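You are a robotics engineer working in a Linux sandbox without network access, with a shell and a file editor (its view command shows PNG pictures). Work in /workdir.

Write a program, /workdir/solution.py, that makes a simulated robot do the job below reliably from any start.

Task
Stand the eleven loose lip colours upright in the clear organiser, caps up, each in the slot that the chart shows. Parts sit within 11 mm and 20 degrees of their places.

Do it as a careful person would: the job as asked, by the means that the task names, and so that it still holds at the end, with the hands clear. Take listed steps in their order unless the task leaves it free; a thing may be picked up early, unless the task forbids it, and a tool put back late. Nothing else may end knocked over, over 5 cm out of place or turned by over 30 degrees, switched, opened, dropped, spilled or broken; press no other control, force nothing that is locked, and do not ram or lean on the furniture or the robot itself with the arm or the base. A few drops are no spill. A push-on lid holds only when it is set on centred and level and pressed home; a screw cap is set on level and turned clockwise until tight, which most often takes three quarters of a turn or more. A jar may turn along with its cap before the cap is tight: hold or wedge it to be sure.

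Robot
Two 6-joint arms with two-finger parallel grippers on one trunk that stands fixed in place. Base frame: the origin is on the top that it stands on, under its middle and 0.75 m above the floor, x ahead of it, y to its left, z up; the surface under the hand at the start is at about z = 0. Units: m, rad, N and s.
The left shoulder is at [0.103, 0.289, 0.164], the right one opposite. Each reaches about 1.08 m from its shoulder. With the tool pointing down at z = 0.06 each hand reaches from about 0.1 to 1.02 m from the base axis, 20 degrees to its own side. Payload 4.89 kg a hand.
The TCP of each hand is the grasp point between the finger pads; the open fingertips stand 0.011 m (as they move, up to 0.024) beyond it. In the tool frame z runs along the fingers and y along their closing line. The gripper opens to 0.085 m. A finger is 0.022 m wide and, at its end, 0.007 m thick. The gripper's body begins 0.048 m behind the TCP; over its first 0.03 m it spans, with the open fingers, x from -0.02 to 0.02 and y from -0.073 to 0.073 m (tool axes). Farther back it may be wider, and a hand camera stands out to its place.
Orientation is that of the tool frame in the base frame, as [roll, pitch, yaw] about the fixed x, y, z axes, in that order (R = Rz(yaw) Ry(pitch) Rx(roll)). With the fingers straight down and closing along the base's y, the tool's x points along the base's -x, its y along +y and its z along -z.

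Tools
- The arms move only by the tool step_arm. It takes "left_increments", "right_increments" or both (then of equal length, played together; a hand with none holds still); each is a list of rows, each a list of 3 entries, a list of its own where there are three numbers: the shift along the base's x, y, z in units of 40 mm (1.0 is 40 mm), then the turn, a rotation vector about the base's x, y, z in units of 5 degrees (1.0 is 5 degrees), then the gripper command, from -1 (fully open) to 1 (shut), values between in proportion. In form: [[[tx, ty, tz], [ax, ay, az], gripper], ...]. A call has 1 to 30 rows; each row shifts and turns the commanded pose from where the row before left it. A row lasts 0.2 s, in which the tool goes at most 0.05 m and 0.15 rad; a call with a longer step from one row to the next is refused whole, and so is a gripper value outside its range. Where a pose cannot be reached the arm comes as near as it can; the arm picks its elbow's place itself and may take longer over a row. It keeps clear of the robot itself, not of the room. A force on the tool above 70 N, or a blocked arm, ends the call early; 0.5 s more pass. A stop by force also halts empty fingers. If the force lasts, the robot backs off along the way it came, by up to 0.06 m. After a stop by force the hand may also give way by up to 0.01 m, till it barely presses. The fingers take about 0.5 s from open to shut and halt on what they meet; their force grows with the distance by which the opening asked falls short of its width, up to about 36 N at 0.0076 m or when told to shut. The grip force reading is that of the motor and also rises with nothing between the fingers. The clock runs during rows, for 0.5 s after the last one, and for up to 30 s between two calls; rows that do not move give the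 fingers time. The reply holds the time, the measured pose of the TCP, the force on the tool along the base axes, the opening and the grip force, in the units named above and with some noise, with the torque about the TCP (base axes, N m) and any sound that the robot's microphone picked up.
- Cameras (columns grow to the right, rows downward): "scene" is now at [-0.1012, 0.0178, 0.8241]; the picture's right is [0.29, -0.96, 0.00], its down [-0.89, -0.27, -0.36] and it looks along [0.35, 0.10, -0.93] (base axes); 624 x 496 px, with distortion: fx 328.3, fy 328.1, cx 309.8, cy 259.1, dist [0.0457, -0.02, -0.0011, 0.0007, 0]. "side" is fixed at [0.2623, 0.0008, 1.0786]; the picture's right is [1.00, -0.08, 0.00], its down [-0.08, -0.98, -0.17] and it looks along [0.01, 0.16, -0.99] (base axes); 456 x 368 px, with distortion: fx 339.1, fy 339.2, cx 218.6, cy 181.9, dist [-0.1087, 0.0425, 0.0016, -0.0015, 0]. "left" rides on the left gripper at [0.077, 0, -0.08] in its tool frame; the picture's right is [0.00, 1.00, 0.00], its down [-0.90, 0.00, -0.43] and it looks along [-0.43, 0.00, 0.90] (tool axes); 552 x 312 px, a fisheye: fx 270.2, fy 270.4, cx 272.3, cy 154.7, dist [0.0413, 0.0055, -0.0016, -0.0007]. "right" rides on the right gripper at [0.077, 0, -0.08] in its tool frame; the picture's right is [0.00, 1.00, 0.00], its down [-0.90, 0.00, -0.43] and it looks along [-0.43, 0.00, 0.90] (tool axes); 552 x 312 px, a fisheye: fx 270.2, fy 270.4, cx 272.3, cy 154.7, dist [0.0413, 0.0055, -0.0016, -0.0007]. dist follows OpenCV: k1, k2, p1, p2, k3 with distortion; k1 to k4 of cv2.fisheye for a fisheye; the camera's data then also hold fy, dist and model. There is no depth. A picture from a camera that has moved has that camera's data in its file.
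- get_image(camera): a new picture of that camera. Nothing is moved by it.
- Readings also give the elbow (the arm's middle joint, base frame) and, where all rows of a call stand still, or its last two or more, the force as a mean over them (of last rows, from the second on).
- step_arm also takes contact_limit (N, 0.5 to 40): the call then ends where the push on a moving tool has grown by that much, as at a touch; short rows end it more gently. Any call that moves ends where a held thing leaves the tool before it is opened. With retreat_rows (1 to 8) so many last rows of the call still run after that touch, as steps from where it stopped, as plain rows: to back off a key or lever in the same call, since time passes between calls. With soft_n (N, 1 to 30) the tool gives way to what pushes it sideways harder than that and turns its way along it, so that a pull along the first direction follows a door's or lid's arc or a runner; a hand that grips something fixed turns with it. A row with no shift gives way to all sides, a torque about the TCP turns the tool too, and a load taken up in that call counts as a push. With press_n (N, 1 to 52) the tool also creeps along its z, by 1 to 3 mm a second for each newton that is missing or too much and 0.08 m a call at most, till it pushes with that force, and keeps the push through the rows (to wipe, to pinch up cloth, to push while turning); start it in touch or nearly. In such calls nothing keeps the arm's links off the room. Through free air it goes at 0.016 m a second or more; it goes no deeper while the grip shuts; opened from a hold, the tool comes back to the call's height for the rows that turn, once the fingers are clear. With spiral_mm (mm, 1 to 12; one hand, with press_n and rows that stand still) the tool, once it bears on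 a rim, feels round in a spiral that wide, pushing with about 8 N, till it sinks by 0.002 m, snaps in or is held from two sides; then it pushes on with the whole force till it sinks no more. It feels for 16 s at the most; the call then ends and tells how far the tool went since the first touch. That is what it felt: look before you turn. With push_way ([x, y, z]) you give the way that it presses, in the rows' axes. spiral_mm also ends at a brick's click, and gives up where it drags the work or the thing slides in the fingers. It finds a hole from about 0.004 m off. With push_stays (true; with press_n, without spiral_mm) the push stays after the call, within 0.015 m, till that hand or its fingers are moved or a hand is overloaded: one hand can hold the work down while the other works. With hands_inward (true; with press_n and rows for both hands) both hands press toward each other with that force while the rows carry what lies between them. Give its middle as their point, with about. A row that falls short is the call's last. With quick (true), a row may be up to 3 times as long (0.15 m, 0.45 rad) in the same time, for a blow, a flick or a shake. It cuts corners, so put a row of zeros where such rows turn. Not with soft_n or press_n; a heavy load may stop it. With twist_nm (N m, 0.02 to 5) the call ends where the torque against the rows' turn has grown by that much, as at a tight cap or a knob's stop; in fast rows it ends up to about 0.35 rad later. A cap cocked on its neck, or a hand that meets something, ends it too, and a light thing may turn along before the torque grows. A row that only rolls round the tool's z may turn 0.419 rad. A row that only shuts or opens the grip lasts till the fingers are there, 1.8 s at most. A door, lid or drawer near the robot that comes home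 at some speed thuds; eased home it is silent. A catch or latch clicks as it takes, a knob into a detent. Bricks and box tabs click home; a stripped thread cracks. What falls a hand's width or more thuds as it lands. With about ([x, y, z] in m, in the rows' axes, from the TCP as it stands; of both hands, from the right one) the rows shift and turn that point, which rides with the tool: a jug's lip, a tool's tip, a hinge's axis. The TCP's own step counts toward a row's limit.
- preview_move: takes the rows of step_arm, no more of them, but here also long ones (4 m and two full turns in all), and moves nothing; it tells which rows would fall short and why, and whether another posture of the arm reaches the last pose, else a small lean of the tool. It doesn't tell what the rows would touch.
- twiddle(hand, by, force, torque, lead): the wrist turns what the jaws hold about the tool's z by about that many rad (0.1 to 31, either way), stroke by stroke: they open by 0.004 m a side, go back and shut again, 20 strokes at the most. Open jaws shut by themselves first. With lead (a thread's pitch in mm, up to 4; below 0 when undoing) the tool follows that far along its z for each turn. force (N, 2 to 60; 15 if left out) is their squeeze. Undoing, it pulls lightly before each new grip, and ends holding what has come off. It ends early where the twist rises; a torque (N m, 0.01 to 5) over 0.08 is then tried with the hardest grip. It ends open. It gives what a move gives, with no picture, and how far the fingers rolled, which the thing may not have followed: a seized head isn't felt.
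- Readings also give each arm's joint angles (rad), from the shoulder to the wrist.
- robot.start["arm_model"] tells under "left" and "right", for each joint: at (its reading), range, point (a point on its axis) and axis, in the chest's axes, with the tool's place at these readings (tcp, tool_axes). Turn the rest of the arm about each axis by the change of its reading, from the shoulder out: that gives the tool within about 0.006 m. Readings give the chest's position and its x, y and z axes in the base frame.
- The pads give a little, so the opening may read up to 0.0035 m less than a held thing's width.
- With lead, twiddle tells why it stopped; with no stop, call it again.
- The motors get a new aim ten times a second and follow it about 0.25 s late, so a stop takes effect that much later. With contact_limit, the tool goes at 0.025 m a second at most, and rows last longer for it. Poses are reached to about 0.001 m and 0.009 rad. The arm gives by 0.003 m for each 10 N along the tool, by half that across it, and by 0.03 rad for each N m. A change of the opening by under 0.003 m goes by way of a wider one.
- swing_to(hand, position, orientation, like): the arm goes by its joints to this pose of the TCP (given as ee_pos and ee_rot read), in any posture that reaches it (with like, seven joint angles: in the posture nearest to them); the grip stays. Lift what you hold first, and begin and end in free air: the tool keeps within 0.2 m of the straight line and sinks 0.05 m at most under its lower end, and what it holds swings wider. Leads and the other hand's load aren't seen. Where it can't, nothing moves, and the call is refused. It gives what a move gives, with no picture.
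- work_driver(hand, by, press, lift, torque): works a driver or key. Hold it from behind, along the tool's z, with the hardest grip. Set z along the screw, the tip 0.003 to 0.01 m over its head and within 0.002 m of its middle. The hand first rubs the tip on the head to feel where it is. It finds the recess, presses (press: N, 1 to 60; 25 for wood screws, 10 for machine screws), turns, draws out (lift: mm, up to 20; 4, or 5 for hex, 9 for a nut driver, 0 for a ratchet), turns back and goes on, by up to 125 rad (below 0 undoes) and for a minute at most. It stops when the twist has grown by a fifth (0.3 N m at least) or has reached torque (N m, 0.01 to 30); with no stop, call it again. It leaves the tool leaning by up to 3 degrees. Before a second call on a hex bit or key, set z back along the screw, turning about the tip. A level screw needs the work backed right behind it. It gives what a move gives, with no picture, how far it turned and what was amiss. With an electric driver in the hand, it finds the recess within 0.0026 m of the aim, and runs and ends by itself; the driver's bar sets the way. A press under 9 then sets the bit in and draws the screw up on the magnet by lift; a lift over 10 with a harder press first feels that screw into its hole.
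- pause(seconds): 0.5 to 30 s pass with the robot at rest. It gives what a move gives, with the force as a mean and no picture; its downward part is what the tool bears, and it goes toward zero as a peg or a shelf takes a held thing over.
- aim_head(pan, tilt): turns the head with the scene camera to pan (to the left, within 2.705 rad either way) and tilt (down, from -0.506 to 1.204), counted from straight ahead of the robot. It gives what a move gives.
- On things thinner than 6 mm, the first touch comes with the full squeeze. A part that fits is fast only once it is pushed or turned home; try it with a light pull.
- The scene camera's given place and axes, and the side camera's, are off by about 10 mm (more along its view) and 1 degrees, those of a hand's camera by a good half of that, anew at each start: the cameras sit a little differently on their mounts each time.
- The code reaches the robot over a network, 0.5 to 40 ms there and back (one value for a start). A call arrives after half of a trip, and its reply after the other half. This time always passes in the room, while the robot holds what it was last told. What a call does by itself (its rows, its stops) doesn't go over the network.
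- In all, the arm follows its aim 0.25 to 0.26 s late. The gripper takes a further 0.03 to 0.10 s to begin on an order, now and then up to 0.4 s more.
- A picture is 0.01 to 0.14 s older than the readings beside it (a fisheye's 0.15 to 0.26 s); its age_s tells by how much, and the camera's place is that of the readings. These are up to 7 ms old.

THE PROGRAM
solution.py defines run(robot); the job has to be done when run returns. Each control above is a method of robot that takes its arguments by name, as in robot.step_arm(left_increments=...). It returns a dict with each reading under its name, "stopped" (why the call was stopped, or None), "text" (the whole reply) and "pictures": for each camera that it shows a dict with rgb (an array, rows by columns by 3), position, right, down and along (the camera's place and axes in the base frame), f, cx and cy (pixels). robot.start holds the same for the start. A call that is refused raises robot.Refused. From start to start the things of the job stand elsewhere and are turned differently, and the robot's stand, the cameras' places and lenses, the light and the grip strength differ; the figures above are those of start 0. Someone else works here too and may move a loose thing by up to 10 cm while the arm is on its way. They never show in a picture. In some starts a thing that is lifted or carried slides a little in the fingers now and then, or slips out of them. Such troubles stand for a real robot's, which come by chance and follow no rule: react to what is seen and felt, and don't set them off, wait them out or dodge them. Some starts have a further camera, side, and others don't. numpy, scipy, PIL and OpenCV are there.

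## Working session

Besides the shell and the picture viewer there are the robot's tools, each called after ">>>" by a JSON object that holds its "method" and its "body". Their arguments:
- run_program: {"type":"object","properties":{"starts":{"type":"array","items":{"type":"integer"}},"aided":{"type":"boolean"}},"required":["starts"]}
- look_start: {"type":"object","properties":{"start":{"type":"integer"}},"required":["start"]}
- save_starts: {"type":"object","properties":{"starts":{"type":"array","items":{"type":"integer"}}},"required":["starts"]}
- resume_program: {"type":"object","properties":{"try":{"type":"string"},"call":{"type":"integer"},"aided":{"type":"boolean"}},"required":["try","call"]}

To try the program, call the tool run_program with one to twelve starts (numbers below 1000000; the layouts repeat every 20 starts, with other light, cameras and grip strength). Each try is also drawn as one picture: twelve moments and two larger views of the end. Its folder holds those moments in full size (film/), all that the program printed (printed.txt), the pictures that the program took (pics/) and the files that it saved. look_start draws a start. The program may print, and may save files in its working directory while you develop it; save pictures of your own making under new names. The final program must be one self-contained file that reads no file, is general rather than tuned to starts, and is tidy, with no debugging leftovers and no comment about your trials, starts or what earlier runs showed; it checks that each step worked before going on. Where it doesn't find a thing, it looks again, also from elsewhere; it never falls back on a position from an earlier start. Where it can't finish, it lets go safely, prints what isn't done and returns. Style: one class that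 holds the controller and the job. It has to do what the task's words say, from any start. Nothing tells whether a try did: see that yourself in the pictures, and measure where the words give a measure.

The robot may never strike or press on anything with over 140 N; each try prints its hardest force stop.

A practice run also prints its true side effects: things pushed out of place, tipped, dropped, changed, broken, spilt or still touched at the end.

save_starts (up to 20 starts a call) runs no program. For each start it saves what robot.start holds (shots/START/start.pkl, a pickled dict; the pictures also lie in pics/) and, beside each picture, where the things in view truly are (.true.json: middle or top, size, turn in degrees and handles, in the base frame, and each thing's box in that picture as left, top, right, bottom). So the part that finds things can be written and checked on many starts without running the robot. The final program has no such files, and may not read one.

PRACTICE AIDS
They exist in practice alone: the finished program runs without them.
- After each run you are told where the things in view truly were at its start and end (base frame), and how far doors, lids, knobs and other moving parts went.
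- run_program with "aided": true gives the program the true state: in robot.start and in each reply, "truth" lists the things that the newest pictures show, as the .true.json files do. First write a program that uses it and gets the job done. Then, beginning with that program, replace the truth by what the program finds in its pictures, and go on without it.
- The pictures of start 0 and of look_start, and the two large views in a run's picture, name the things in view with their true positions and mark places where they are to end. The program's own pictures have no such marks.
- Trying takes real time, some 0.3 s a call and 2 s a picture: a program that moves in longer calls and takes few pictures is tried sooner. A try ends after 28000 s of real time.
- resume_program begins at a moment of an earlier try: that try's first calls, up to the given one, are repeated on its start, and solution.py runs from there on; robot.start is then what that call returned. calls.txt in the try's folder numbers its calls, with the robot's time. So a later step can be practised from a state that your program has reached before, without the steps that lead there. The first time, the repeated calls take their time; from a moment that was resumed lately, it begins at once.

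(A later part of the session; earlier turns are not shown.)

```bash
cd /workdir && ls && wc -l dev/main.py && sed -n 1,420p dev/main.py
```

```text
__pycache__
aid1.py
base1.py
dev
ed.py
explib.py
fit0.py
lg.sh
m.py
m2.py
mk.sh
mont.py
off.py
pics
runs
shots
solution.py
start0
t.py
t2.py
t_hover.py
t_sight.py
tmp
trk.py
up.py
vis0.py
1136 dev/main.py
"""Stand the eleven loose lip colours in the clear organiser, caps up, as the chart shows.

The right arm is parked and the left one does the work, guided by its hand camera. A lying
tube is first laid on a free part of the desk, then taken by its cap with the hand at 45 degrees,
so that a quarter turn of the hand stands it up. Every move is checked beforehand against a model
of the hand and of the things seen, and every step is checked afterwards.

A pose is [x, y, z, yaw, tilt]: the TCP in metres, then degrees. At tilt 0 the fingers point down;
a positive tilt swings them toward the yaw direction, with the camera underneath.
A tone is (brightness, red, blue), as logarithms relative to the bare desk.
"""
from copy import copy
from functools import lru_cache
from itertools import islice, product
from types import SimpleNamespace

import cv2
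import numpy as np
from scipy.ndimage import map_coordinates
from scipy.optimize import least_squares, linear_sum_assignment
from scipy.spatial.distance import cdist
from scipy.spatial.transform import Rotation

# Diameter, length and height of the seam under the cap, then the coloured bands from the foot up:
# from, to, width (all in mm) and tone.
TUBES = {
    "red and white lipstick": (20, 73, 28, [(0, 28, 20, -.35, .53, -.04), (28, 73, 20, .08, .01, 0)]),
    "black lipstick": (19, 69, 26, [(0, 69, 19, -1.4, 0, .02)]),
    "yellow gloss": (22, 83, 49, [(6, 48, 15.5, -.06, .13, -.28), (48, 78, 15.5, -.03, .12, -.27)]),
    "pale pink gloss": (18, 80, 50, [(3.5, 48.5, 14, 0, .1, .01), (48.5, 73.5, 12, -.05, .08, .03)]),
    "lilac gloss": (18, 95, 63.5, [(1.5, 18.5, 15, -.3, .085, .04), (18.5, 96.5, 17.5, -.35, .075, .18)]),
    "grey gloss": (17, 97, 34, [(11, 25.5, 6, -.52, .26, -.04), (25.5, 33, 16.5, -.52, .52, -.08),
                                (33, 96.5, 17, -.18, .02, .04)]),
    "rose gloss": (13, 95, 61.5, [(1, 39, 13, -.5, .53, -.01), (39, 62, 13, -.29, .26, 0),
                                  (62, 96, 13, -.11, .12, -.04)]),
    "mauve gloss": (15, 100, 64, [(7.5, 64, 11.5, -.18, .19, .055), (64, 101, 15, .04, .03, -.05)]),
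    "coral gloss": (14, 97, 59.5, [(7, 59, 11.5, -.3, .38, -.045), (59, 97, 14, -.15, .07, -.09)]),
    "nude gloss": (13, 118, 75.5, [(0, 75.5, 13, -.13, .21, -.075), (75.5, 118, 13, -.14, .2, -.09)]),
    "cherry gloss": (15, 100, 64, [(7.5, 64, 11.5, -.37, .41, .005), (64, 101, 15, .02, .03, -.05)]),
}

# The organiser: four rows of six slots under a rim that rises toward the back.
PITCH = np.array([.02588, .02616])
FRONT_RIM, RIM_RISE = .0177, .461
SLOT_WIDTH, SLOT_FLOORS = .024, (.003, .008)
BACK_ROW_TOPS = {2: .119, 3: .149}

# The chart: its lean, the width of a cell, the spans of the front and the second row up its face,
# and the tones of each drawing in two stretches above the foot of its cell.
CHART_LEAN, CHART_CELL = 71, .0517
CHART_ROWS = ((.09, .205), (.221, .339))
CHART_HEIGHTS = np.r_[np.linspace(.016, .028, 5), np.linspace(.038, .047, 5)]
DRAWINGS = {
    "red and white lipstick": (-.15, .5, -.06, .15, .08, -.02),
    "black lipstick": (-1.16, .05, 0, -1.17, .05, 0),
    "yellow gloss": (-.27, .26, -.8, -.2, .23, -.75),
    "pale pink gloss": (.08, .22, .07, .05, .22, .07),
    "lilac gloss": (-.08, .1, .14, -.1, .1, .19),
    "grey gloss": (-.4, .48, -.06, -.02, .15, .06),
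    "rose gloss": (-.4, .6, 0, -.24, .35, .01),
    "mauve gloss": (-.3, .41, .13, -.3, .4, .13),
    "coral gloss": (-.39, .72, -.09, -.38, .71, -.09),
    "nude gloss": (.03, .24, -.06, .03, .24, -.06),
    "cherry gloss": (-.66, .95, .09, -.67, .96, .09),
}

# The hand, in the tool frame.
FULL_OPENING = .085
PAD_HALF, PAD_TIP = .011, .0243
PAD_CORNER = np.array([-PAD_HALF, 0, PAD_TIP])
CAMERA = np.array([.077, 0, -.08])
SIGHT = np.array([-.32, 0, .947])
FINGER_BOXES = np.array([[(-.011, 0, -.014), (.011, .0072, PAD_TIP)], [(-.0075, 0, -.014), (.0075, .0135, .0185)],
                         [(-.014, -.002, -.034), (.014, .034, -.013)]])
BODY_BOXES = np.array([[(-.02, -.073, -.085), (.02, .073, -.034)], [(-.056, -.04, -.14), (.065, .04, -.068)],
                       [(.06, -.018, -.1), (.096, .018, -.062)], [(-.045, -.045, -.3), (.045, .045, -.14)]])
WRIST_BACK, WRIST_LINK, WRIST_SIDE, WRIST_RADIUS = .242, .1, .134, .058
# The arm's root, with the margin that it keeps round itself: aside from its axis, height and radius.
SHOULDER_BALLS = np.array([(0, .05, .1), (0, .12, .085), (.04, .163, .085), (.1, .163, .085), (.158, .163, .085),
                           (.138, .23, .075), (.138, .3, .075)])
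POST = np.array([-.08, 0])

# Free play of the open fingers round a tube, and the lengths of rows for free, close and feeling moves.
GRIP_PLAY, RELEASE_PLAY = .012, .004
BRISK, CAREFUL, FEELING = .035, .01, .0015
TOUCH_FORCE = 3
# Places where a tube may be laid for the grip on its cap (ahead and left of the organiser), and places
# on which the search for a missing tube looks.
STAGES = list(product((.05, .07, .025, -.02), (.19, .24, .15, .29)))
SEARCH_SPOTS = [(-.09, .28), (-.09, .06), (-.09, -.16), (.03, .22), (-.22, .14), (-.22, -.1), (.03, -.2), (-.02, 0)]
# How high the hand keeps over the desk while a tube may stand unseen on it, and otherwise.
HIGH_HEADROOM, LOW_HEADROOM = .085, .02
SEAT_YAWS = np.arange(-80, 81, 5.)
MOST_FAILURES = 5

UP = np.array([0, 0, 1.])
TONES = np.array([[1 / 3, 1 / 3, 1 / 3], [1, -1, 0], [0, -1, 1]], np.float32)


def heading(degrees):
    angle = np.radians(degrees)
    return np.stack([np.cos(angle), np.sin(angle), 0 * angle], -1)


def bearing(vector):
    return np.degrees(np.arctan2(vector[..., 1], vector[..., 0]))


def unit(vector):
    return vector / (np.linalg.norm(vector, axis=-1, keepdims=True) + 1e-12)


def tool_axes(yaw, tilt):
    turn = Rotation.from_euler("ZY", np.stack([yaw, np.negative(tilt)], -1), degrees=True)
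    return turn.as_matrix() * [-1, 1, -1]


def shifted(pose, shift):
    return np.r_[pose[:3] + shift, pose[3:]]


def sample(image, pixels):
    return cv2.remap(image, pixels.astype(np.float32), None, cv2.INTER_LINEAR)


def likeness(tone, wanted):
    """How well a tone agrees with the wanted one, from 0 to 1."""
    colour = np.abs(wanted[1:])
    error = (tone - wanted) / np.r_[.25 + .15 * abs(wanted[0]), .025 + .16 * colour + .04 * colour.max() - .02 * wanted[0]]
    return np.exp(-.5 * (error ** 2).sum(-1))


def contrast(difference):
    """How distinct a difference of tones is, from 0 to 1."""
    size = np.linalg.norm(difference / [.2, .06, .06], axis=-1)
    return size / (size + .7)


class LipColourJob:
    """The controller and the job. A step that fails raises RuntimeError, and the job takes it up anew."""

    def __init__(self, robot):
        self.robot = robot
        self.readings = dict(robot.start)
        self.base = np.array(robot.start["arm_model"]["left"]["point"][0]) * [1, 1, 0]
        self.opening = {"left": FULL_OPENING, "right": FULL_OPENING}
        self.mount = np.zeros(6)
        self.desk_tint = None
        self.organiser = None
        self.chart = None
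        self.headroom = HIGH_HEADROOM
        self.held = None
        self.seat_rooms = None
        self.tubes = []
        for name, (diameter, length, seam, bands) in TUBES.items():
            self.tubes.append(SimpleNamespace(
                name=name, radius=diameter / 2e3, length=length / 1e3, seam=seam / 1e3,
                bands=np.array(bands) / [1e3, 1e3, 1e3, 1, 1, 1],
                foot=None, axis=None, last_seen=None, slot=None, placed=False, ruled_out=[], failures=0))

    # ------------------------------------------------------------------ moving

    def tool(self, hand="left"):
        """The measured place and axes of the tool."""
        axes = Rotation.from_euler("xyz", self.readings[hand + "_ee_rot"]).as_matrix()
        return np.array(self.readings[hand + "_ee_pos"]), axes

    def pose(self, hand="left"):
        """The measured pose, with the yaw wound up as far as the wrist is."""
        place, axes = self.tool(hand)
        yaw, pitch, _ = Rotation.from_matrix(axes * [-1, 1, -1]).as_euler("ZYX", degrees=True)
        joints = np.degrees(self.readings[hand + "_joint angles"])
        wound = (joints[-1] - joints[0]) * (1 if hand == "left" else -1)
        return np.r_[place, yaw + 360 * round((wound - yaw) / 360), -pitch]

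    @staticmethod
    def subdivide(path, step, turn):
        """Poses in small steps along a path, with a rest at each corner."""
        poses = []
        for a, b in zip(path, path[1:]):
            count = np.ceil(max(np.linalg.norm(b[:3] - a[:3]) / step, np.linalg.norm(b[3:] - a[3:]) / turn))
            poses += list(np.linspace(a, b, int(count) + 1)) if count else []
        return np.array(poses or path[:1])

    def grip_command(self, hand):
        return float(np.clip(1 - 2 * self.opening[hand] / FULL_OPENING, -1, 1))

    def rows(self, path, step, turn, hand="left"):
        poses = self.subdivide([self.pose(hand)] + list(path), step, turn)
        axes = tool_axes(poses[:, 3], poses[:, 4])
        axes[0] = self.tool(hand)[1]
        return [[((b[:3] - a[:3]) / .04).tolist(),
                 (Rotation.from_matrix(new @ old.T).as_rotvec(degrees=True) / 5).tolist(), self.grip_command(hand)]
                for a, b, old, new in zip(poses, poses[1:], axes, axes[1:])]

    def play(self, rows, hand="left", **options):
        """Play rows; tell whether they were stopped, and notice a tube that has gone."""
        stopped = None
        for first in range(0, len(rows), 30):
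            reply = self.robot.step_arm(**{hand + "_increments": rows[first:first + 30]}, **options)
            self.readings.update(reply)
            stopped = reply["stopped"] or "short by" in reply["text"]
            if stopped:
                break
        if self.held and not self.has(self.held.tube):
            tube = self.held.tube
            tube.last_seen = self.held_place()[0] + tube.length / 2 * self.held_place()[1]
            tube.foot = self.held = None
            self.set_opening(2 * tube.radius)
            raise RuntimeError(f"the {tube.name} left the fingers")
        return bool(stopped)

    def move(self, path, step=BRISK, hand="left"):
        self.play(self.rows(path, step, 7, hand), hand)
        error = self.pose(hand) - path[-1]
        if np.linalg.norm(error[:3]) > .008 or np.abs(error[3:]).max() > 3:
            raise RuntimeError(f"the {hand} arm did not get where it was sent")

    def slide(self, *legs, **options):
        """Shift the tool without turning it; each leg is a shift and the length of its rows."""
        rows = []
        for shift, step in legs:
            count = max(int(np.ceil(np.linalg.norm(shift) / step)), 1)
            rows += [[(shift / count / .04).tolist(), [0, 0, 0], self.grip_command("left")]] * count
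        return self.play(rows, **options)

    def feel(self, point, step):
        """Bring the TCP gently to a point; tells whether it met something. A true touch comes again at once."""
        touch = None
        for _ in range(5):
            if not self.slide((point - self.tool()[0], step), contact_limit=TOUCH_FORCE):
                return False
            if touch is not None and np.linalg.norm(self.tool()[0] - touch) < .0012:
                break
            touch, step = self.tool()[0], min(step, FEELING)
        return True

    def set_opening(self, width):
        if width != self.opening["left"]:
            self.opening["left"] = width
            self.play([[[0, 0, 0], [0, 0, 0], self.grip_command("left")]])

    def has(self, tube):
        return abs(self.readings["left_grip_width"] - 2 * tube.radius) < .0035

    def objection(self, path):
        """Why the arm could not follow a path; empty where it can."""
        rows = next((rows for rows in (self.rows(path, step, 300 * step) for step in (.03, .05, .08, .15, .3))
                     if len(rows) <= 30), None)
        try:
            text = self.robot.preview_move(left_increments=rows)["text"] if rows else ""
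        except self.robot.Refused:
            return "refused"
        return text if "short" in text else ""

    # ------------------------------------------------------------------ keeping clear

    @staticmethod
    def hand_boxes(opening):
        finger = FINGER_BOXES + [0, opening / 2, 0]
        return np.concatenate([finger, np.sort(finger * [1, -1, 1], axis=1), BODY_BOXES])

    @staticmethod
    def tube_balls(foot, axis, radius, length, margin=0):
        """A tube as balls (x, y, z, radius): a string along its axis and a ring at either end."""
        string = foot + np.linspace(radius, length - radius, int(length / .005))[:, None] * axis
        across = unit(np.cross(axis, [.6, .5, .62]))
        ring = heading(np.arange(0, 360, 36)) @ [across, np.cross(axis, across), axis] * (radius - .002)
        rings = np.vstack([foot + .002 * axis + ring, foot + (length - .002) * axis + ring])
        return np.vstack([np.insert(string, 3, radius + margin, 1), np.insert(rings, 3, .002 + margin, 1)])

    def on_rim(self, row, column, organiser=None):
        """Points of the rim's plane, counted in slots from the front and from the left."""
        x, y, yaw, rise = self.organiser if organiser is None else organiser
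        back, left = np.asarray(row)[..., None] * PITCH[0], (3 - np.asarray(column)[..., None]) * PITCH[1]
        return [x, y, FRONT_RIM + rise] + back * (heading(yaw) + RIM_RISE * UP) + left * heading(yaw + 90)

    def slot_floor(self, slot):
        return np.r_[self.on_rim(slot[0] + .5, slot[1] + .5)[:2], SLOT_FLOORS[slot[0]]]

    def balls_of(self, tube, margin=0):
        return self.tube_balls(tube.foot, tube.axis, tube.radius, tube.length, margin)

    def organiser_balls(self):
        """The organiser and the tubes in its back rows."""
        grid = np.array([(i, j) for i in range(13) for j in range(19) if i % 3 == 0 or j % 3 == 0]) / 3
        rim = self.on_rim(*grid.T)
        wall = rim[(grid[:, 0] == 0) | (grid[:, 1] % 6 == 0)] * [1, 1, .5]
        balls = [np.insert(np.vstack([rim, wall]), 3, .002, 1)]
        for (row, top), column in product(BACK_ROW_TOPS.items(), range(6)):
            foot = self.on_rim(row + .5, column + .5)
            balls.append(self.tube_balls(foot, UP, .009, top - foot[2], .002))
        return np.vstack(balls)

    def fixed_balls(self):
        """The organiser and the clutter at both ends of the desk."""
        x, y = self.organiser[:2]
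        books = [(x + ahead, y + .44 + left, 0, .03) for ahead, left in product(np.arange(-.12, .16, .025), (0, .04, .08))]
        toys = [(x + ahead, y - .43, .06, .07) for ahead in np.arange(-.04, .2, .04)]
        return np.vstack([self.organiser_balls(), books, toys])

    def obstacles(self, but=None):
        return np.vstack([self.fixed_balls()] + [
            self.balls_of(tube, 0 if tube.placed else .004 if tube.axis[2] > .5 else .001) for tube in self.tubes
            if tube.foot is not None and tube is not but and not (self.held and tube is self.held.tube)])

    def wrist(self, poses):
        """Centres of balls that cover the wrist's links, and the direction that the arm points in."""
        along = tool_axes(poses[:, 3], poses[:, 4])[:, :, 2]
        centre = poses[:, :3] - WRIST_BACK * along
        span = np.linalg.norm((centre - self.base)[:, :2], axis=1)
        pointing = bearing(centre - self.base) + np.degrees(np.arcsin(np.minimum(WRIST_SIDE / span, 1)))
        side = heading(pointing + 90)
        link = WRIST_LINK * unit(np.cross(side, along))
        return np.stack([centre + k * link + j * WRIST_SIDE * side
                         for k, j in ((0, 0), (.5, 0), (1.2, 0), (1, .5), (1, 1))], 1), pointing

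    def hand_gaps(self, poses, opening, centres, radii, most):
        """For each pose, how far the hand stays from some balls, up to a distance that is plenty."""
        gaps = np.full(len(poses), most)
        local = (centres - poses[:, None, :3]) @ tool_axes(poses[:, 3], poses[:, 4])
        for low, high in self.hand_boxes(opening):
            pose, ball = np.nonzero(np.abs(local[..., 2] - (low[2] + high[2]) / 2) < (high[2] - low[2]) / 2 + radii + most)
            outside = np.maximum(low - local[pose, ball], local[pose, ball] - high)
            distance = np.linalg.norm(np.maximum(outside, 0), axis=1) + np.minimum(outside.max(1), 0)
            np.minimum.at(gaps, pose, distance - radii[ball])
        return gaps

    def reach(self, poses):
        """Roughly how far each pose is inside the arm's reach: off its shoulder, both bases and the post
        between them, and short of full stretch and of the wrist's end stop."""
        centres, pointing = self.wrist(poses)
        own, other, post = [np.linalg.norm(centres[..., :2] - axis, axis=2)
                            for axis in (self.base[:2], self.base[:2] * [1, -1], POST)]
        shoulder = self.base + heading(pointing - 90)[:, None] * SHOULDER_BALLS[:, :1] + SHOULDER_BALLS[:, 1:2] * UP
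        return np.min([self.hand_gaps(poses, .035, shoulder, SHOULDER_BALLS[:, 2], .15),
                       own[:, 0] - .22 - .5 * np.maximum(.33 - centres[:, 0, 2], 0), other.min(1) - .11,
                       post.min(1) - .1, .81 - own[:, -1], (170 - np.abs(poses[:, 3] - pointing)) / 500], 0)

    def clearance(self, poses, opening, balls, held=None):
        """For each pose, how far the hand, the wrist and a held tube stay from the balls and the chart,
        and how high they stay over the desk."""
        places, axes = poses[:, :3], tool_axes(poses[:, 3], poses[:, 4])
        gaps = self.hand_gaps(poses, opening, balls[:, :3], balls[:, 3], .03)
        centres = self.wrist(poses)[0]
        radii = np.full(centres.shape[1], WRIST_RADIUS)
        if held:
            own = self.tube_balls(held.foot, held.axis, held.tube.radius, held.tube.length)
            centres = np.hstack([centres, places[:, None] + own[:, :3] @ axes.transpose(0, 2, 1)])
            radii = np.r_[radii, own[:, 3]]
        apart = np.array([(cdist(group, balls[:, :3]) - balls[:, 3]).min(1) for group in centres])
        gaps = np.minimum(gaps, (apart - radii).min(1))
        corners = np.array([corner for box in self.hand_boxes(opening) for corner in product(*box.T)])
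        points = np.hstack([centres, places[:, None] + corners @ axes.transpose(0, 2, 1)])
        radii = np.r_[radii, np.zeros(len(corners))]
        x, y, yaw = self.chart[:3] if self.chart is not None else self.organiser[:3] + [.125, 0, 0]
        facing = np.cos(np.radians(CHART_LEAN)) * UP - np.sin(np.radians(CHART_LEAN)) * heading(yaw)
        gaps = np.minimum(gaps, ((points - [x, y, 0]) @ facing - radii).min(1) - .008)
        return gaps, (points[..., 2] - radii).min(1)

    def room(self, poses, opening, balls, held=None, floor=-1):
        """The clearance of poses, also from a floor; -1 for those out of reach."""
        poses = np.array(poses)
        gaps, heights = self.clearance(poses, opening, balls, held)
        return np.where(self.reach(poses) > 0, np.minimum(gaps, heights - floor), -1)

    def finger_gap(self):
        return 2 * self.held.tube.radius if self.held else self.opening["left"]

    def is_clear(self, path, balls):
        """A path has to keep 8 mm from everything and its headroom over the desk, though near its ends
        it may be as close and as low as they are."""
        poses = self.subdivide(path, .008, 4)
        reach = self.reach(poses)
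        if reach.min() < min(reach[0], reach[-1], 0) - .002:
            return False
        gaps, heights = self.clearance(poses, self.finger_gap(), balls, self.held)
        travel = np.r_[0, np.cumsum(np.linalg.norm(np.diff(poses, axis=0) * [1, 1, 1, .002, .002], axis=1))]

        def kept(values, plenty, slope):
            needed = np.minimum(values[0] + slope * np.maximum(travel - .02, 0), values[-1] + slope * (travel[-1] - travel))
            return (values >= np.minimum(needed, plenty) - .001).all()

        return kept(gaps, .008, .15) and kept(heights, self.headroom, .3)

    def route(self, goal, then=()):
        """The lowest clear way to a pose, from which the arm can go on through the poses given; or None."""
        here, balls, lane = self.pose(), self.obstacles(), self.organiser[0] - .06
        direct = []
        for lift, detour in product((0, .02, .045, .08, .13, .2), range(4)):
            height = max(here[2], goal[2]) + lift
            first, last = shifted(here, (height - here[2]) * UP), shifted(goal, (height - goal[2]) * UP)
            middle = (first + last) / 2
            between = ([], [np.r_[first[:3], middle[3], last[4]]], [np.r_[lane, middle[1:]]],
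                       [np.r_[lane, first[1:]], np.r_[lane, last[1:]]])[detour]
            direct.append([first] + between + [last, goal])
        roundabout = [[shifted(here, lift * UP), np.r_[.32, y, .24, here[3], 0], np.r_[.32, y, .24, goal[3], 0],
                       shifted(goal, lift * UP), goal] for lift, y in product((.06, .12), (0, .12))]
        for paths in (direct, roundabout):
            for path in islice((path for path in paths if self.is_clear([here] + path, balls)), 2):
                objection = self.objection(path + list(then))
                if not objection:
                    return path
                if "no clear posture" in objection:
                    return None
        return None

    def travel(self, goal, then=()):
        path = self.route(goal, then)
        if path:
            self.move(path)
        return bool(path)

    # ------------------------------------------------------------------ seeing

    def look(self):
        """Let the arm settle and take a picture with the left hand's camera."""
        self.readings.update(self.robot.pause(seconds=.5))
        picture = self.robot.get_image(camera="left")["pictures"]["left"]
        return self.develop(picture, *self.tool(), self.readings["left_grip_width"])
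```

```bash
cd /workdir; cat mk.sh ed.py lg.sh
```

```text
#!/bin/bash
cd /workdir; cat dev/main.py > solution.py; for h in "$@"; do cat dev/$h.py >> solution.py; done; python -m py_compile solution.py
"""tiny editing helper: replace methods of dev/main.py by name"""
import re
P='/workdir/dev/main.py'
def span(s,name):
    m=re.search(r'^(    @\w+\n)?    def %s\('%name,s,re.M); assert m,name
    e=re.compile(r'^(    @|    def |    # -----|def )',re.M).search(s,m.end()); return m.start(),e.start()
def put(name,text):
    s=open(P).read(); a,b=span(s,name); t=text.strip('\n')
    open(P,'w').write(s[:a]+(t+'\n\n'+('\n' if s[b:].startswith('def ') else '') if t else '')+s[b:])
def after(name,text):
    s=open(P).read(); a,b=span(s,name); open(P,'w').write(s[:b]+text.strip('\n')+'\n\n'+s[b:])
def sub(old,new):
    s=open(P).read(); assert s.count(old)==1,(s.count(old),old); open(P,'w').write(s.replace(old,new))
#!/bin/bash
grep -v '^   preview' runs/$1/log.txt | grep -v ' look \|hold before\| take \|took False' | cut -c1-210 | sed 's/stopped in row/row/; s/(left hand): the force on the tool changed by as much as was asked.*/touch/; s/array//g; s/  */ /g; s/, /,/g'
```

```bash
cd /workdir && sed -n 420,790p dev/main.py
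```

```text
        return self.develop(picture, *self.tool(), self.readings["left_grip_width"])

    def develop(self, picture, place, axes, opening):
        logs = np.log(cv2.GaussianBlur(picture["rgb"].astype(np.float32), (0, 0), .6) + 8)
        view = SimpleNamespace(
            origin=np.array(picture["position"]), tool=(place, axes), opening=opening, grey=logs.mean(2),
            axes=Rotation.from_matrix(np.array([picture[k] for k in ("right", "down", "along")]).T).as_matrix(),
            focal=np.array([picture["f"], picture["fy"]]), centre=np.array([picture["cx"], picture["cy"]]),
            distortion=np.array(picture["dist"], float))
        self.mask_fingers(view)
        tone = view.raw = logs @ TONES.T
        if self.desk_tint is None:
            self.desk_tint = np.median(tone[:150, 100:-100, 1:].reshape(-1, 2), 0)
        desk = view.valid * np.exp(-(((tone[..., 1:] - self.desk_tint) / .08) ** 2).sum(2))
        level = np.median(view.grey[desk >= min(.4, desk.max())])
        desk = desk * np.exp(-((view.grey - level - .15) / .5) ** 2)
        sums = cv2.resize(np.dstack([tone * desk[..., None], desk]).astype(np.float32), None, fx=.125, fy=.125,
                          interpolation=cv2.INTER_AREA)
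        sums = cv2.GaussianBlur(sums, (0, 0), 3) + .01 * np.r_[level, self.desk_tint, 1]
        view.tone = (tone - cv2.resize(sums[..., :3] / sums[..., 3:], tone.shape[1::-1])).astype(np.float32)
        return view

    def mask_fingers(self, view):
        view.valid = np.ones(view.grey.shape, np.float32)
        lattice = np.array(list(product((0, .5, 1), repeat=3)))
        for low, high in self.hand_boxes(view.opening)[:7]:
            self.hide(view, view.tool[0] + (low + lattice * (high - low)) @ view.tool[1].T)
        view.valid = cv2.erode(view.valid, np.ones((5, 5)))

    def hide(self, view, points):
        cv2.fillConvexPoly(view.valid, cv2.convexHull(self.project(view, points).astype(np.int32)), 0)

    def eye(self, view, mount=None):
        mount = self.mount if mount is None else mount
        return view.origin + view.axes @ mount[:3], view.axes @ Rotation.from_rotvec(mount[3:]).as_matrix()

    def project(self, view, points, mount=None):
        origin, axes = self.eye(view, mount)
        local = (points - origin) @ axes
        radius = np.hypot(local[..., 0], local[..., 1]) + 1e-12
        angle = np.arctan2(radius, local[..., 2])
        bent = angle * np.polyval(np.r_[view.distortion[::-1], 1], angle * angle)
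        return local[..., :2] * (bent / radius)[..., None] * view.focal + view.centre

    def rays(self, view, pixels):
        flat = cv2.fisheye.undistortPoints(((pixels - view.centre) / view.focal)[None], np.eye(3), view.distortion)
        return unit(np.insert(flat[0], 2, 1, 1) @ self.eye(view)[1].T)

    @staticmethod
    def viewpoint(target, yaw, tilt, distance):
        """The pose that shows a point just ahead of the fingers."""
        return np.r_[target - tool_axes(yaw, tilt) @ (CAMERA + distance * SIGHT), yaw, tilt]

    def look_at(self, target, yaw, tilt, distance):
        """Look at a point, from farther off where there is no room; None if the arm cannot get there."""
        for further in (0, .03, .07):
            pose = self.viewpoint(target, yaw, tilt, distance + further)
            if self.room([pose], self.finger_gap(), self.obstacles(), self.held, self.headroom)[0] > .005:
                return self.look() if self.travel(pose) else None
        return None

    # ------------------------------------------------------------------ the organiser and the chart

    def find_panel(self, views, drawing, lead, step, height, lean, xs, ys, yaws):
        """Find a leaning panel by its bright lines. The drawing has a layer for the level lines and one for
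        the rising lines, and begins `lead` pixels below the base line. Gives a score and x, y, yaw, rise."""
        slack, sideways = int(.012 / np.sin(np.radians(lean)) / step), int((ys[1] - ys[0]) / 2 / step)
        across = (np.arange(drawing.shape[1] + 2 * sideways) - sideways - (drawing.shape[1] - 1) / 2) * step
        along = (np.arange(drawing.shape[0] + 2 * slack) - slack - lead) * step
        best = (-np.inf, None)
        for yaw, x in product(yaws, xs):
            left = heading(yaw + 90)
            rising = heading(yaw) * np.cos(np.radians(lean)) + UP * np.sin(np.radians(lean))
            origin = np.array([x, np.mean(ys), height])
            points = origin + across[None, :, None] * left + along[:, None, None] * rising
            total = weight = 0
            for view in views:
                pixels = self.project(view, points)
                grey, valid = sample(view.grey, pixels), sample(view.valid, pixels)[..., None]
                smooth = cv2.blur(grey, (7, 1)), cv2.blur(grey, (1, 7))
                ridges = np.dstack([layer - np.maximum(np.roll(layer, 2, axis), np.roll(layer, -2, axis))
                                    for axis, layer in enumerate(smooth)])
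                total, weight = total + valid * np.clip(ridges / .05, 0, 1), weight + valid
            scores = cv2.matchTemplate(total / np.maximum(weight, 1), drawing, cv2.TM_CCORR)
            i, j = np.unravel_index(scores.argmax(), scores.shape)
            if scores[i, j] > best[0]:
                found = origin + (j - sideways) * step * left + (i - slack) * step * rising
                best = scores[i, j], np.array([found[0], found[1], yaw, found[2] - height])
        return best

    @staticmethod
    def line_drawing(level, rising, inside):
        """Lines count for a panel inside its outline, and against it where they run on outside."""
        lines = np.dstack([level, rising]) * np.where(inside, 1, -.5)[..., None]
        return (lines / lines[lines > 0].sum()).astype(np.float32)

    def find_rim(self, views, xs, ys, yaws):
        step, lean = .0015, np.degrees(np.arctan(RIM_RISE))
        column, row = np.meshgrid(np.arange(-73, 74) * step / PITCH[1],
                                  np.arange(-24, 42) * step * np.cos(np.radians(lean)) / PITCH[0])
        drawing = self.line_drawing(*[np.exp(-((k - np.round(k)) / .05) ** 2) for k in (row, column)],
                                    (np.abs(column) < 3.15) & (row > -.15))
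        return self.find_panel(views, drawing, 24, step, FRONT_RIM, lean, xs, ys, yaws)

    def find_rim_near(self, view, guess, reach):
        return self.find_rim([view], guess[0] + np.arange(-reach, reach + 1e-6, .008),
                             (guess[1] - reach, guess[1] + reach), guess[2] + np.arange(-4.5, 5, 1.5))[1]

    def rim_points(self, organiser, ahead=0):
        """Points on the walls' tops round the two free rows, each moved `ahead` along its wall."""
        spots = np.array([.25, .5, .75]) + ahead
        grid = [(i, j + k) for i, j, k in product(range(3), range(6), spots)]
        grid += [(i + k, j) for i, j, k in product(range(2), range(7), spots)]
        return self.on_rim(*np.array(grid).T, organiser)

    def rim_profiles(self, view, organiser, mount, reach):
        """The brightness across the expected walls, in quarter pixels, and how sharply it bends."""
        pixels = self.project(view, self.rim_points(organiser), mount)
        along = unit(self.project(view, self.rim_points(organiser, .01), mount) - pixels)
        normal = along[:, ::-1] * [1, -1]
        patch = (pixels[:, None, None] + np.arange(-reach - 3, reach + 3.01, .25)[:, None, None] * normal[:, None, None]
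                 + np.arange(-2, 3)[:, None] * along[:, None, None])
        grey = map_coordinates(view.grey, [patch[..., 1], patch[..., 0]], order=3, mode="nearest").mean(2)
        return pixels, normal, grey, grey[:, 12:-12] - (grey[:, 4:-20] + grey[:, 20:-4]) / 2

    def rim_marks(self, view, organiser, mount, reach):
        """Where the bright walls truly cross the picture near the expected points."""
        pixels, normal, grey, bend = self.rim_profiles(view, organiser, mount, reach)
        ridge = grey[:, 12:-12] - np.maximum(grey[:, :-24], grey[:, 24:])
        best = np.where(ridge > ridge.max(1, keepdims=True) / 2, bend, -9).argmax(1)
        found = (ridge.max(1) > .025) & (best > 0) & (best < 8 * reach) & (sample(view.valid, pixels[None])[0] > .99)
        return pixels + (best / 4 - reach)[:, None] * normal, normal, found

    def best_columns(self, views, organiser, mount):
        """The grid also fits when it is whole columns off: take the shift that has walls all over."""
        choices = [np.r_[self.on_rim(0, column, organiser)[:2], organiser[2:]] for column in range(1, 6)]
        walls = [np.mean([np.minimum(np.abs(self.rim_profiles(view, choice, mount, 1)[3]).max(1), .04)
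                          for view in views]) for choice in choices]
        return max(walls) / .04, choices[np.argmax(walls)]

    def fit_organiser(self, views):
        """Fit the organiser's pose and the camera's mount together; first tells whether the fit is sound."""
        marks = [self.rim_marks(view, self.find_rim_near(view, self.organiser, .016), self.mount, 4) for view in views]

        def errors(x):
            points = self.rim_points(np.r_[x[:3], 0])
            return np.concatenate([((self.project(view, points, x[3:]) - pixels) * normal).sum(1)[found]
                                   for view, (pixels, normal, found) in zip(views, marks)] + [x[3:] / .02])

        x = np.r_[self.organiser[:3], self.mount]
        for loss, reach in (("soft_l1", 4), ("soft_l1", 3), ("cauchy", 2), ("cauchy", 2), ("cauchy", 2)):
            x = least_squares(errors, x, loss=loss, f_scale=.4, x_scale=[1, 1, 500, 1, 1, 1, 5, 5, 5]).x
            walls, organiser = self.best_columns(views, np.r_[x[:3], 0], x[3:])
            x[:3] = organiser[:3]
            marks = [self.rim_marks(view, np.r_[x[:3], 0], x[3:], reach) for view in views]
        agreeing = (np.abs(errors(x)[:-6]) < .8).sum() / sum(len(found) for _, _, found in marks)
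        return agreeing > .6 and walls > .91, organiser, x[3:]

    def locate_organiser(self, views):
        score, self.organiser = self.find_rim(views, np.arange(.2, .46, .012), (-.35, .15), np.arange(-12, 13, 3))
        if score < .12:
            raise RuntimeError("the organiser was not found")
        for swing in (0, 12, -12):
            above = self.look_at(self.on_rim(1.2, 3), swing, -5, .26)
            if above is None:
                continue
            self.organiser = self.find_rim_near(above, self.organiser, .04) * [1, 1, 1, 0]
            close = [self.look_at(self.on_rim(1.2, 3), yaw + swing, tilt, .21)
                     for yaw, tilt in ((-50, 28), (0, 42), (50, 28))]
            close = [above] + [view for view in close if view]
            sound, organiser, mount = self.fit_organiser(close)
            if sound and len(close) > 2:
                self.organiser, self.mount = organiser, mount
                return above
        raise RuntimeError("the organiser's slots could not be measured")

    def find_chart(self, view):
        step = .002
        column, height = np.meshgrid(np.arange(-85, 86) * step / CHART_CELL, np.arange(25, 185) * step)
        inside = (np.abs(column) < 2.5) & np.any([(height > low) & (height < high) for low, high in CHART_ROWS], 0)
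        drawing = self.line_drawing(0 * column, np.exp(-((column - np.round(column)) / .04) ** 2), inside)
        x, y = self.organiser[:2]
        return self.find_panel([view], drawing, -25, step, 0, CHART_LEAN, x + np.arange(.1, .18, .005),
                               (y - .05, y + .35), np.arange(-10, 11, 2))

    def chart_slots(self, view, chart):
        """Give each tube the cell whose drawing is most like it; tells the worst misfit and the slots."""
        x, y, yaw, rise = chart
        rising = heading(yaw) * np.cos(np.radians(CHART_LEAN)) + UP * np.sin(np.radians(CHART_LEAN))
        across, heights = np.meshgrid([-.018, -.015, -.002, 0, .002, .015, .018], CHART_HEIGHTS)
        slots, drawn = list(product(range(2), range(6))), []
        for row, column in slots:
            pixels = self.project(view, [x, y, rise] + (CHART_ROWS[row][0] + heights)[..., None] * rising
                                  + ((2.5 - column) * CHART_CELL + across)[..., None] * heading(yaw + 90))
            tone = sample(view.raw, pixels)
            tone = tone[:, 2:5].mean(1) - np.median(tone[:, [0, 1, 5, 6]], 1)
            drawn.append(tone.reshape(2, -1, 3).mean(1).ravel() + 1 - sample(view.valid, pixels).min())
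        weights = np.tile([.5, 1, 1], 2)
        misfits = cdist(weights * ([DRAWINGS[tube.name] for tube in self.tubes] + [[0] * 6]), weights * drawn)
        tubes, cells = linear_sum_assignment(misfits ** 2)
        return misfits[tubes, cells].max(), [slots[cell] for cell in cells]

    def read_chart(self):
        for ahead, left, tilt in ((0, .16, 48), (0, .1, 54), (-.02, .22, 54), (-.03, .14, 42)):
            if not self.travel(np.r_[self.organiser[:2] + [ahead, left], .33, 0, tilt]):
                continue
            view = self.look()
            found = self.find_chart(view)[1]
            charts = [found + np.r_[cells * CHART_CELL * heading(found[2] + 90), 0] for cells in (0, 1, -1)]
            (misfit, slots), chart = min(((self.chart_slots(view, chart), chart) for chart in charts),
                                         key=lambda entry: entry[0][0])
            if misfit < .28:
                self.chart = chart
                for tube, slot in zip(self.tubes, slots):
                    tube.slot = slot
                return
        raise RuntimeError("the chart could not be read")

    # ------------------------------------------------------------------ finding tubes

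    def probe(self, view, tube, feet, axes):
        """For places of a tube: a function that reads the picture at points along, across and on top of it,
        how far the tube points at the camera, and the camera's distance."""
        sight = self.eye(view)[0] - feet - axes * tube.length / 2
        facing = (unit(sight) * axes).sum(1)
        toward = unit(unit(sight) - axes * facing[:, None])
        frames = np.stack([axes, np.cross(axes, toward), toward], 1)

        def read(along, across, height):
            local = np.stack(np.broadcast_arrays(along, across, height), -1)
            pixels = self.project(view, feet[:, None] + local.reshape(len(local), -1, 3) @ frames)
            shape = (len(feet),) + local.shape[1:-1]
            return sample(view.tone, pixels).reshape(shape + (3,)), sample(view.valid, pixels).reshape(shape)

        return read, facing, np.linalg.norm(sight, axis=1)

    def match(self, view, tube, feet, axes, gap):
        """How well a tube at each of these places explains a picture, and how much that picture counts.
        Its bands must have their tones and edges, and the steps between them must be there."""
        read, facing, distance = self.probe(view, tube, feet, axes)
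        logs = total = seen = 0
        for low, high, width, *wanted in tube.bands:
            count, inner = int(np.clip((high - low) / (4 * gap), 2, 9)), min(gap, .3 * width)
            across = np.array([-1, -1, 0, 1, 1]) * width / 2 + np.array([-1, 1, 0, -1, 1]) * inner
            tone, valid = read(low + (high - low) * (np.arange(count)[None, :, None] + .5) / count, across,
                               np.sqrt(np.maximum(width ** 2 / 4 - across ** 2, 0)))
            valid = valid[..., 1:4].min(2)
            edges = np.sqrt(contrast(tone[:, :, [0, 4]] - tone[:, :, [1, 3]]).prod(2))
            score = (likeness(tone[:, :, 1:4].mean(2), np.array(wanted)) * (.25 + .75 * edges) * valid).sum(1)
            weight = valid.mean(1) * np.sqrt(high - low)
            logs, total = logs + weight * np.log(score / (valid.sum(1) + 1e-6) + .02), total + weight
            seen = seen + valid.mean(1) * (high - low) / (tube.bands[:, 1] - tube.bands[:, 0]).sum()
        sideways = np.sqrt(np.maximum(1 - facing ** 2, 0))
        joints = np.r_[tube.bands[:, 0], tube.bands[-1, 1]][:, None, None]
        radii = np.r_[tube.bands[:, 2], tube.bands[-1, 2]][:, None, None] / 2
        outline = np.ones((len(feet),) + radii.shape)
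        outline[facing < 0, 0] = outline[facing > 0, -1] = -1
        tone, valid = read(joints + (gap / np.maximum(sideways, .3))[:, None, None, None] * [[-1], [1]],
                           radii * [-.45, 0, .45], radii * [.85, .95, .85] * outline)
        steps = np.diff(np.pad(tube.bands[:, 3:], ((1, 1), (0, 0))), axis=0) * [.3, 1, 1]
        found = np.diff(tone.mean(3), axis=2)[:, :, 0] * [.3, 1, 1]
        there = np.maximum((found * steps).sum(2) / ((steps ** 2).sum(1) + 1e-6), 0)
        weights = np.maximum(contrast(steps / [.3, 1, 1]) ** 2, np.r_[.15, np.zeros(len(steps) - 2), .15])
        ends = np.where(valid.min((2, 3)) > .99, 1.5 * there / (there + .5), .5) @ weights / weights.sum()
        return (np.exp(logs / (total + 1e-9)) * (.5 + .5 * np.minimum(ends, 1)),
                np.clip((seen - .45) / .45, 0, 1) * np.clip((sideways - .15) / .35, 0, 1) * (.2 / distance) ** 2)

    def rate(self, views, tube, feet, axes, gap=.001):
        scores, weights = np.array([self.match(view, tube, feet, axes, gap) for view in views]).transpose(1, 0, 2)
        return (scores * weights).sum(0) / np.maximum(weights.sum(0), .3)

    def refine(self, views, tube, foot, axis, shifts, swings=(), steps=(.002, .001, .0005, .00025)):
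        """Climb to the best match by shifting the tube, and swinging its ends, along the directions given."""
        moves = np.array(list(product((0, -1, 1), repeat=len(shifts) + len(swings))), float)
        moves = np.vstack([moves, np.outer([2, -2, 4, -4], np.eye(moves.shape[1])[0])])
        shift, swing = moves[:, :len(shifts)] @ shifts, moves[:, len(shifts):] @ np.reshape(swings, (-1, 3))
        half = tube.length / 2
        for step in steps:
            for _ in range(8):
                axes = unit(half * axis + step * swing)
                feet = foot + half * (axis - axes) + step * shift
                scores = self.rate(views, tube, feet, axes, max(.001, 1.2 * step))
                foot, axis = feet[scores.argmax()], axes[scores.argmax()]
                if scores.argmax() == 0:
                    break
        return SimpleNamespace(score=scores.max(), foot=foot, axis=axis, middle=foot + half * axis)

    def refine_on_desk(self, views, tube, foot, axis, **options):
        if axis[2] > .5:
            return self.refine(views, tube, foot * [1, 1, 0], UP, np.eye(3)[:2], **options)
        side = np.cross(UP, axis)
        return self.refine(views, tube, np.r_[foot[:2], tube.radius], axis, [axis, side], [side], **options)

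    def seam_strength(self, view, tube, sighting):
        """How plainly a line crosses the tube where the seam under its cap should be."""
        read = self.probe(view, tube, sighting.foot[None], sighting.axis[None])[0]
        across = tube.radius * np.linspace(-.6, .6, 7)
        along = tube.seam + np.arange(-.004, .0041, .0005)[None, :, None]
        grey = read(along, across, np.sqrt(tube.radius ** 2 - across ** 2))[0][0, :, :, 0].mean(1)
        return np.abs(grey[3:-3] - (grey[:-6] + grey[6:]) / 2).max()

    def on_open_desk(self, points):
        """Whether points are on the part of the desk where loose tubes can be."""
        ahead, left = (points[:, :2] - self.organiser[:2]).T
        from_base = np.hypot(points[:, 0] - self.base[0], np.abs(points[:, 1]) - self.base[1])
        return ((ahead > -.38) & (ahead < .14) & (np.abs(left - .02) < .4) & (from_base > .11)
                & ((ahead < 0) | (np.abs(left) > 3 * PITCH[1])))

    def sightings(self, views, tube):
        """The places, lying or standing, where the pictures may show a tube; the best comes first."""
        low, high, _, *key = max(tube.bands, key=lambda band: np.hypot(*band[4:]) + max(-band[3] - 1, 0))
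        turns, along = [grid.ravel() for grid in np.meshgrid(np.arange(0, 360, 6), np.arange(low + .002, high, .005))]
        rough = [] if tube.foot is None else [(tube.foot, tube.axis)]
        for view in views:
            like = np.max([likeness(view.tone, key * np.array([1, rich, rich])) for rich in (1, 1.4)], 0)
            like = cv2.GaussianBlur((like * view.valid).astype(np.float32), (0, 0), 2.5)
            peaks = np.argwhere((like == cv2.dilate(like, np.ones((15, 15)))) & (like > .15))
            if not len(peaks):
                continue
            origin, rays = self.eye(view)[0], self.rays(view, peaks[np.argsort(-like[tuple(peaks.T)]), ::-1])
            rays = rays[rays[:, 2] < -.3]
            drops = -rays / rays[:, 2:]
            for drop in drops[self.on_open_desk(origin + drops * (origin[2] - .02))][:12]:
                lying = origin + drop * (origin[2] - tube.radius) - along[:, None] * heading(turns)
                standing = (origin + drop * (origin[2] - np.arange(low, high + .004, .003)[:, None])) * [1, 1, 0]
                for feet, axes in ((lying, heading(turns)), (standing, np.tile(UP, (len(standing), 1)))):
                    best = self.rate([view], tube, feet, axes, .0025).argmax()
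                    rough.append((feet[best], axes[best]))
        found = []
        if rough:
            feet, axes = np.array(rough).transpose(1, 0, 2)
            scores = self.rate(views, tube, feet, axes, .0025) * self.on_open_desk(feet + axes * tube.length / 2)
            while len(found) < 8 and scores.max() > .06:
                foot, axis = feet[scores.argmax()], axes[scores.argmax()]
                found.append(self.refine_on_desk(views, tube, foot, axis, steps=(.002, .001)))
                for foot, axis in ((foot, axis), (found[-1].foot, found[-1].axis)):
                    scores[(np.linalg.norm(feet - foot, axis=1) < .015) & (axes @ axis > .96)] = 0
        return sorted(found, key=lambda sighting: -sighting.score)

    def unobstructed(self, view):
        """The picture without the fingers and the organiser."""
        view = copy(view)
        self.mask_fingers(view)
        balls = [self.organiser_balls()] + [self.balls_of(tube) for tube in self.tubes if tube.placed]
        self.hide(view, np.vstack(balls)[:, :3])
        return view

    @staticmethod
    def overlap(tube, place, other, other_place):
        lines = [where.foot + np.linspace(which.radius, which.length - which.radius, 20)[:, None] * where.axis
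                 for which, where in ((tube, place), (other, other_place))]
        return cdist(*lines).min() < .6 * (tube.radius + other.radius)

    def is_gone(self, views, tube):
        in_sight = sum(self.match(view, tube, tube.foot[None], tube.axis[None], .001)[1][0] for view in views) > .4
        return in_sight and self.refine_on_desk(views, tube, tube.foot, tube.axis, steps=(.002, .001)).score < .25

    def identify(self, views, least, doubted=None):
        """Find the missing tubes in these pictures, those that are no longer where they were, and one in doubt."""
        views = [self.unobstructed(view) for view in views]
        loose = [tube for tube in self.tubes if not tube.placed]
        sought = [tube for tube in loose if tube.foot is None or tube is doubted or self.is_gone(views, tube)]
        known = [tube for tube in loose if not any(tube is other for other in sought)]
        places, best = [], {}
        for row, tube in enumerate(sought):
            for seen in self.sightings(views, tube):
                ruled_out = any(np.linalg.norm(seen.middle - middle) < .015 for middle in tube.ruled_out)
                if seen.score < least + .2 * ruled_out or any(self.overlap(tube, seen, other, other) for other in known):
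                    continue
                column = next((k for k, place in enumerate(places) if self.overlap(tube, seen, *place)), len(places))
                if column == len(places):
```

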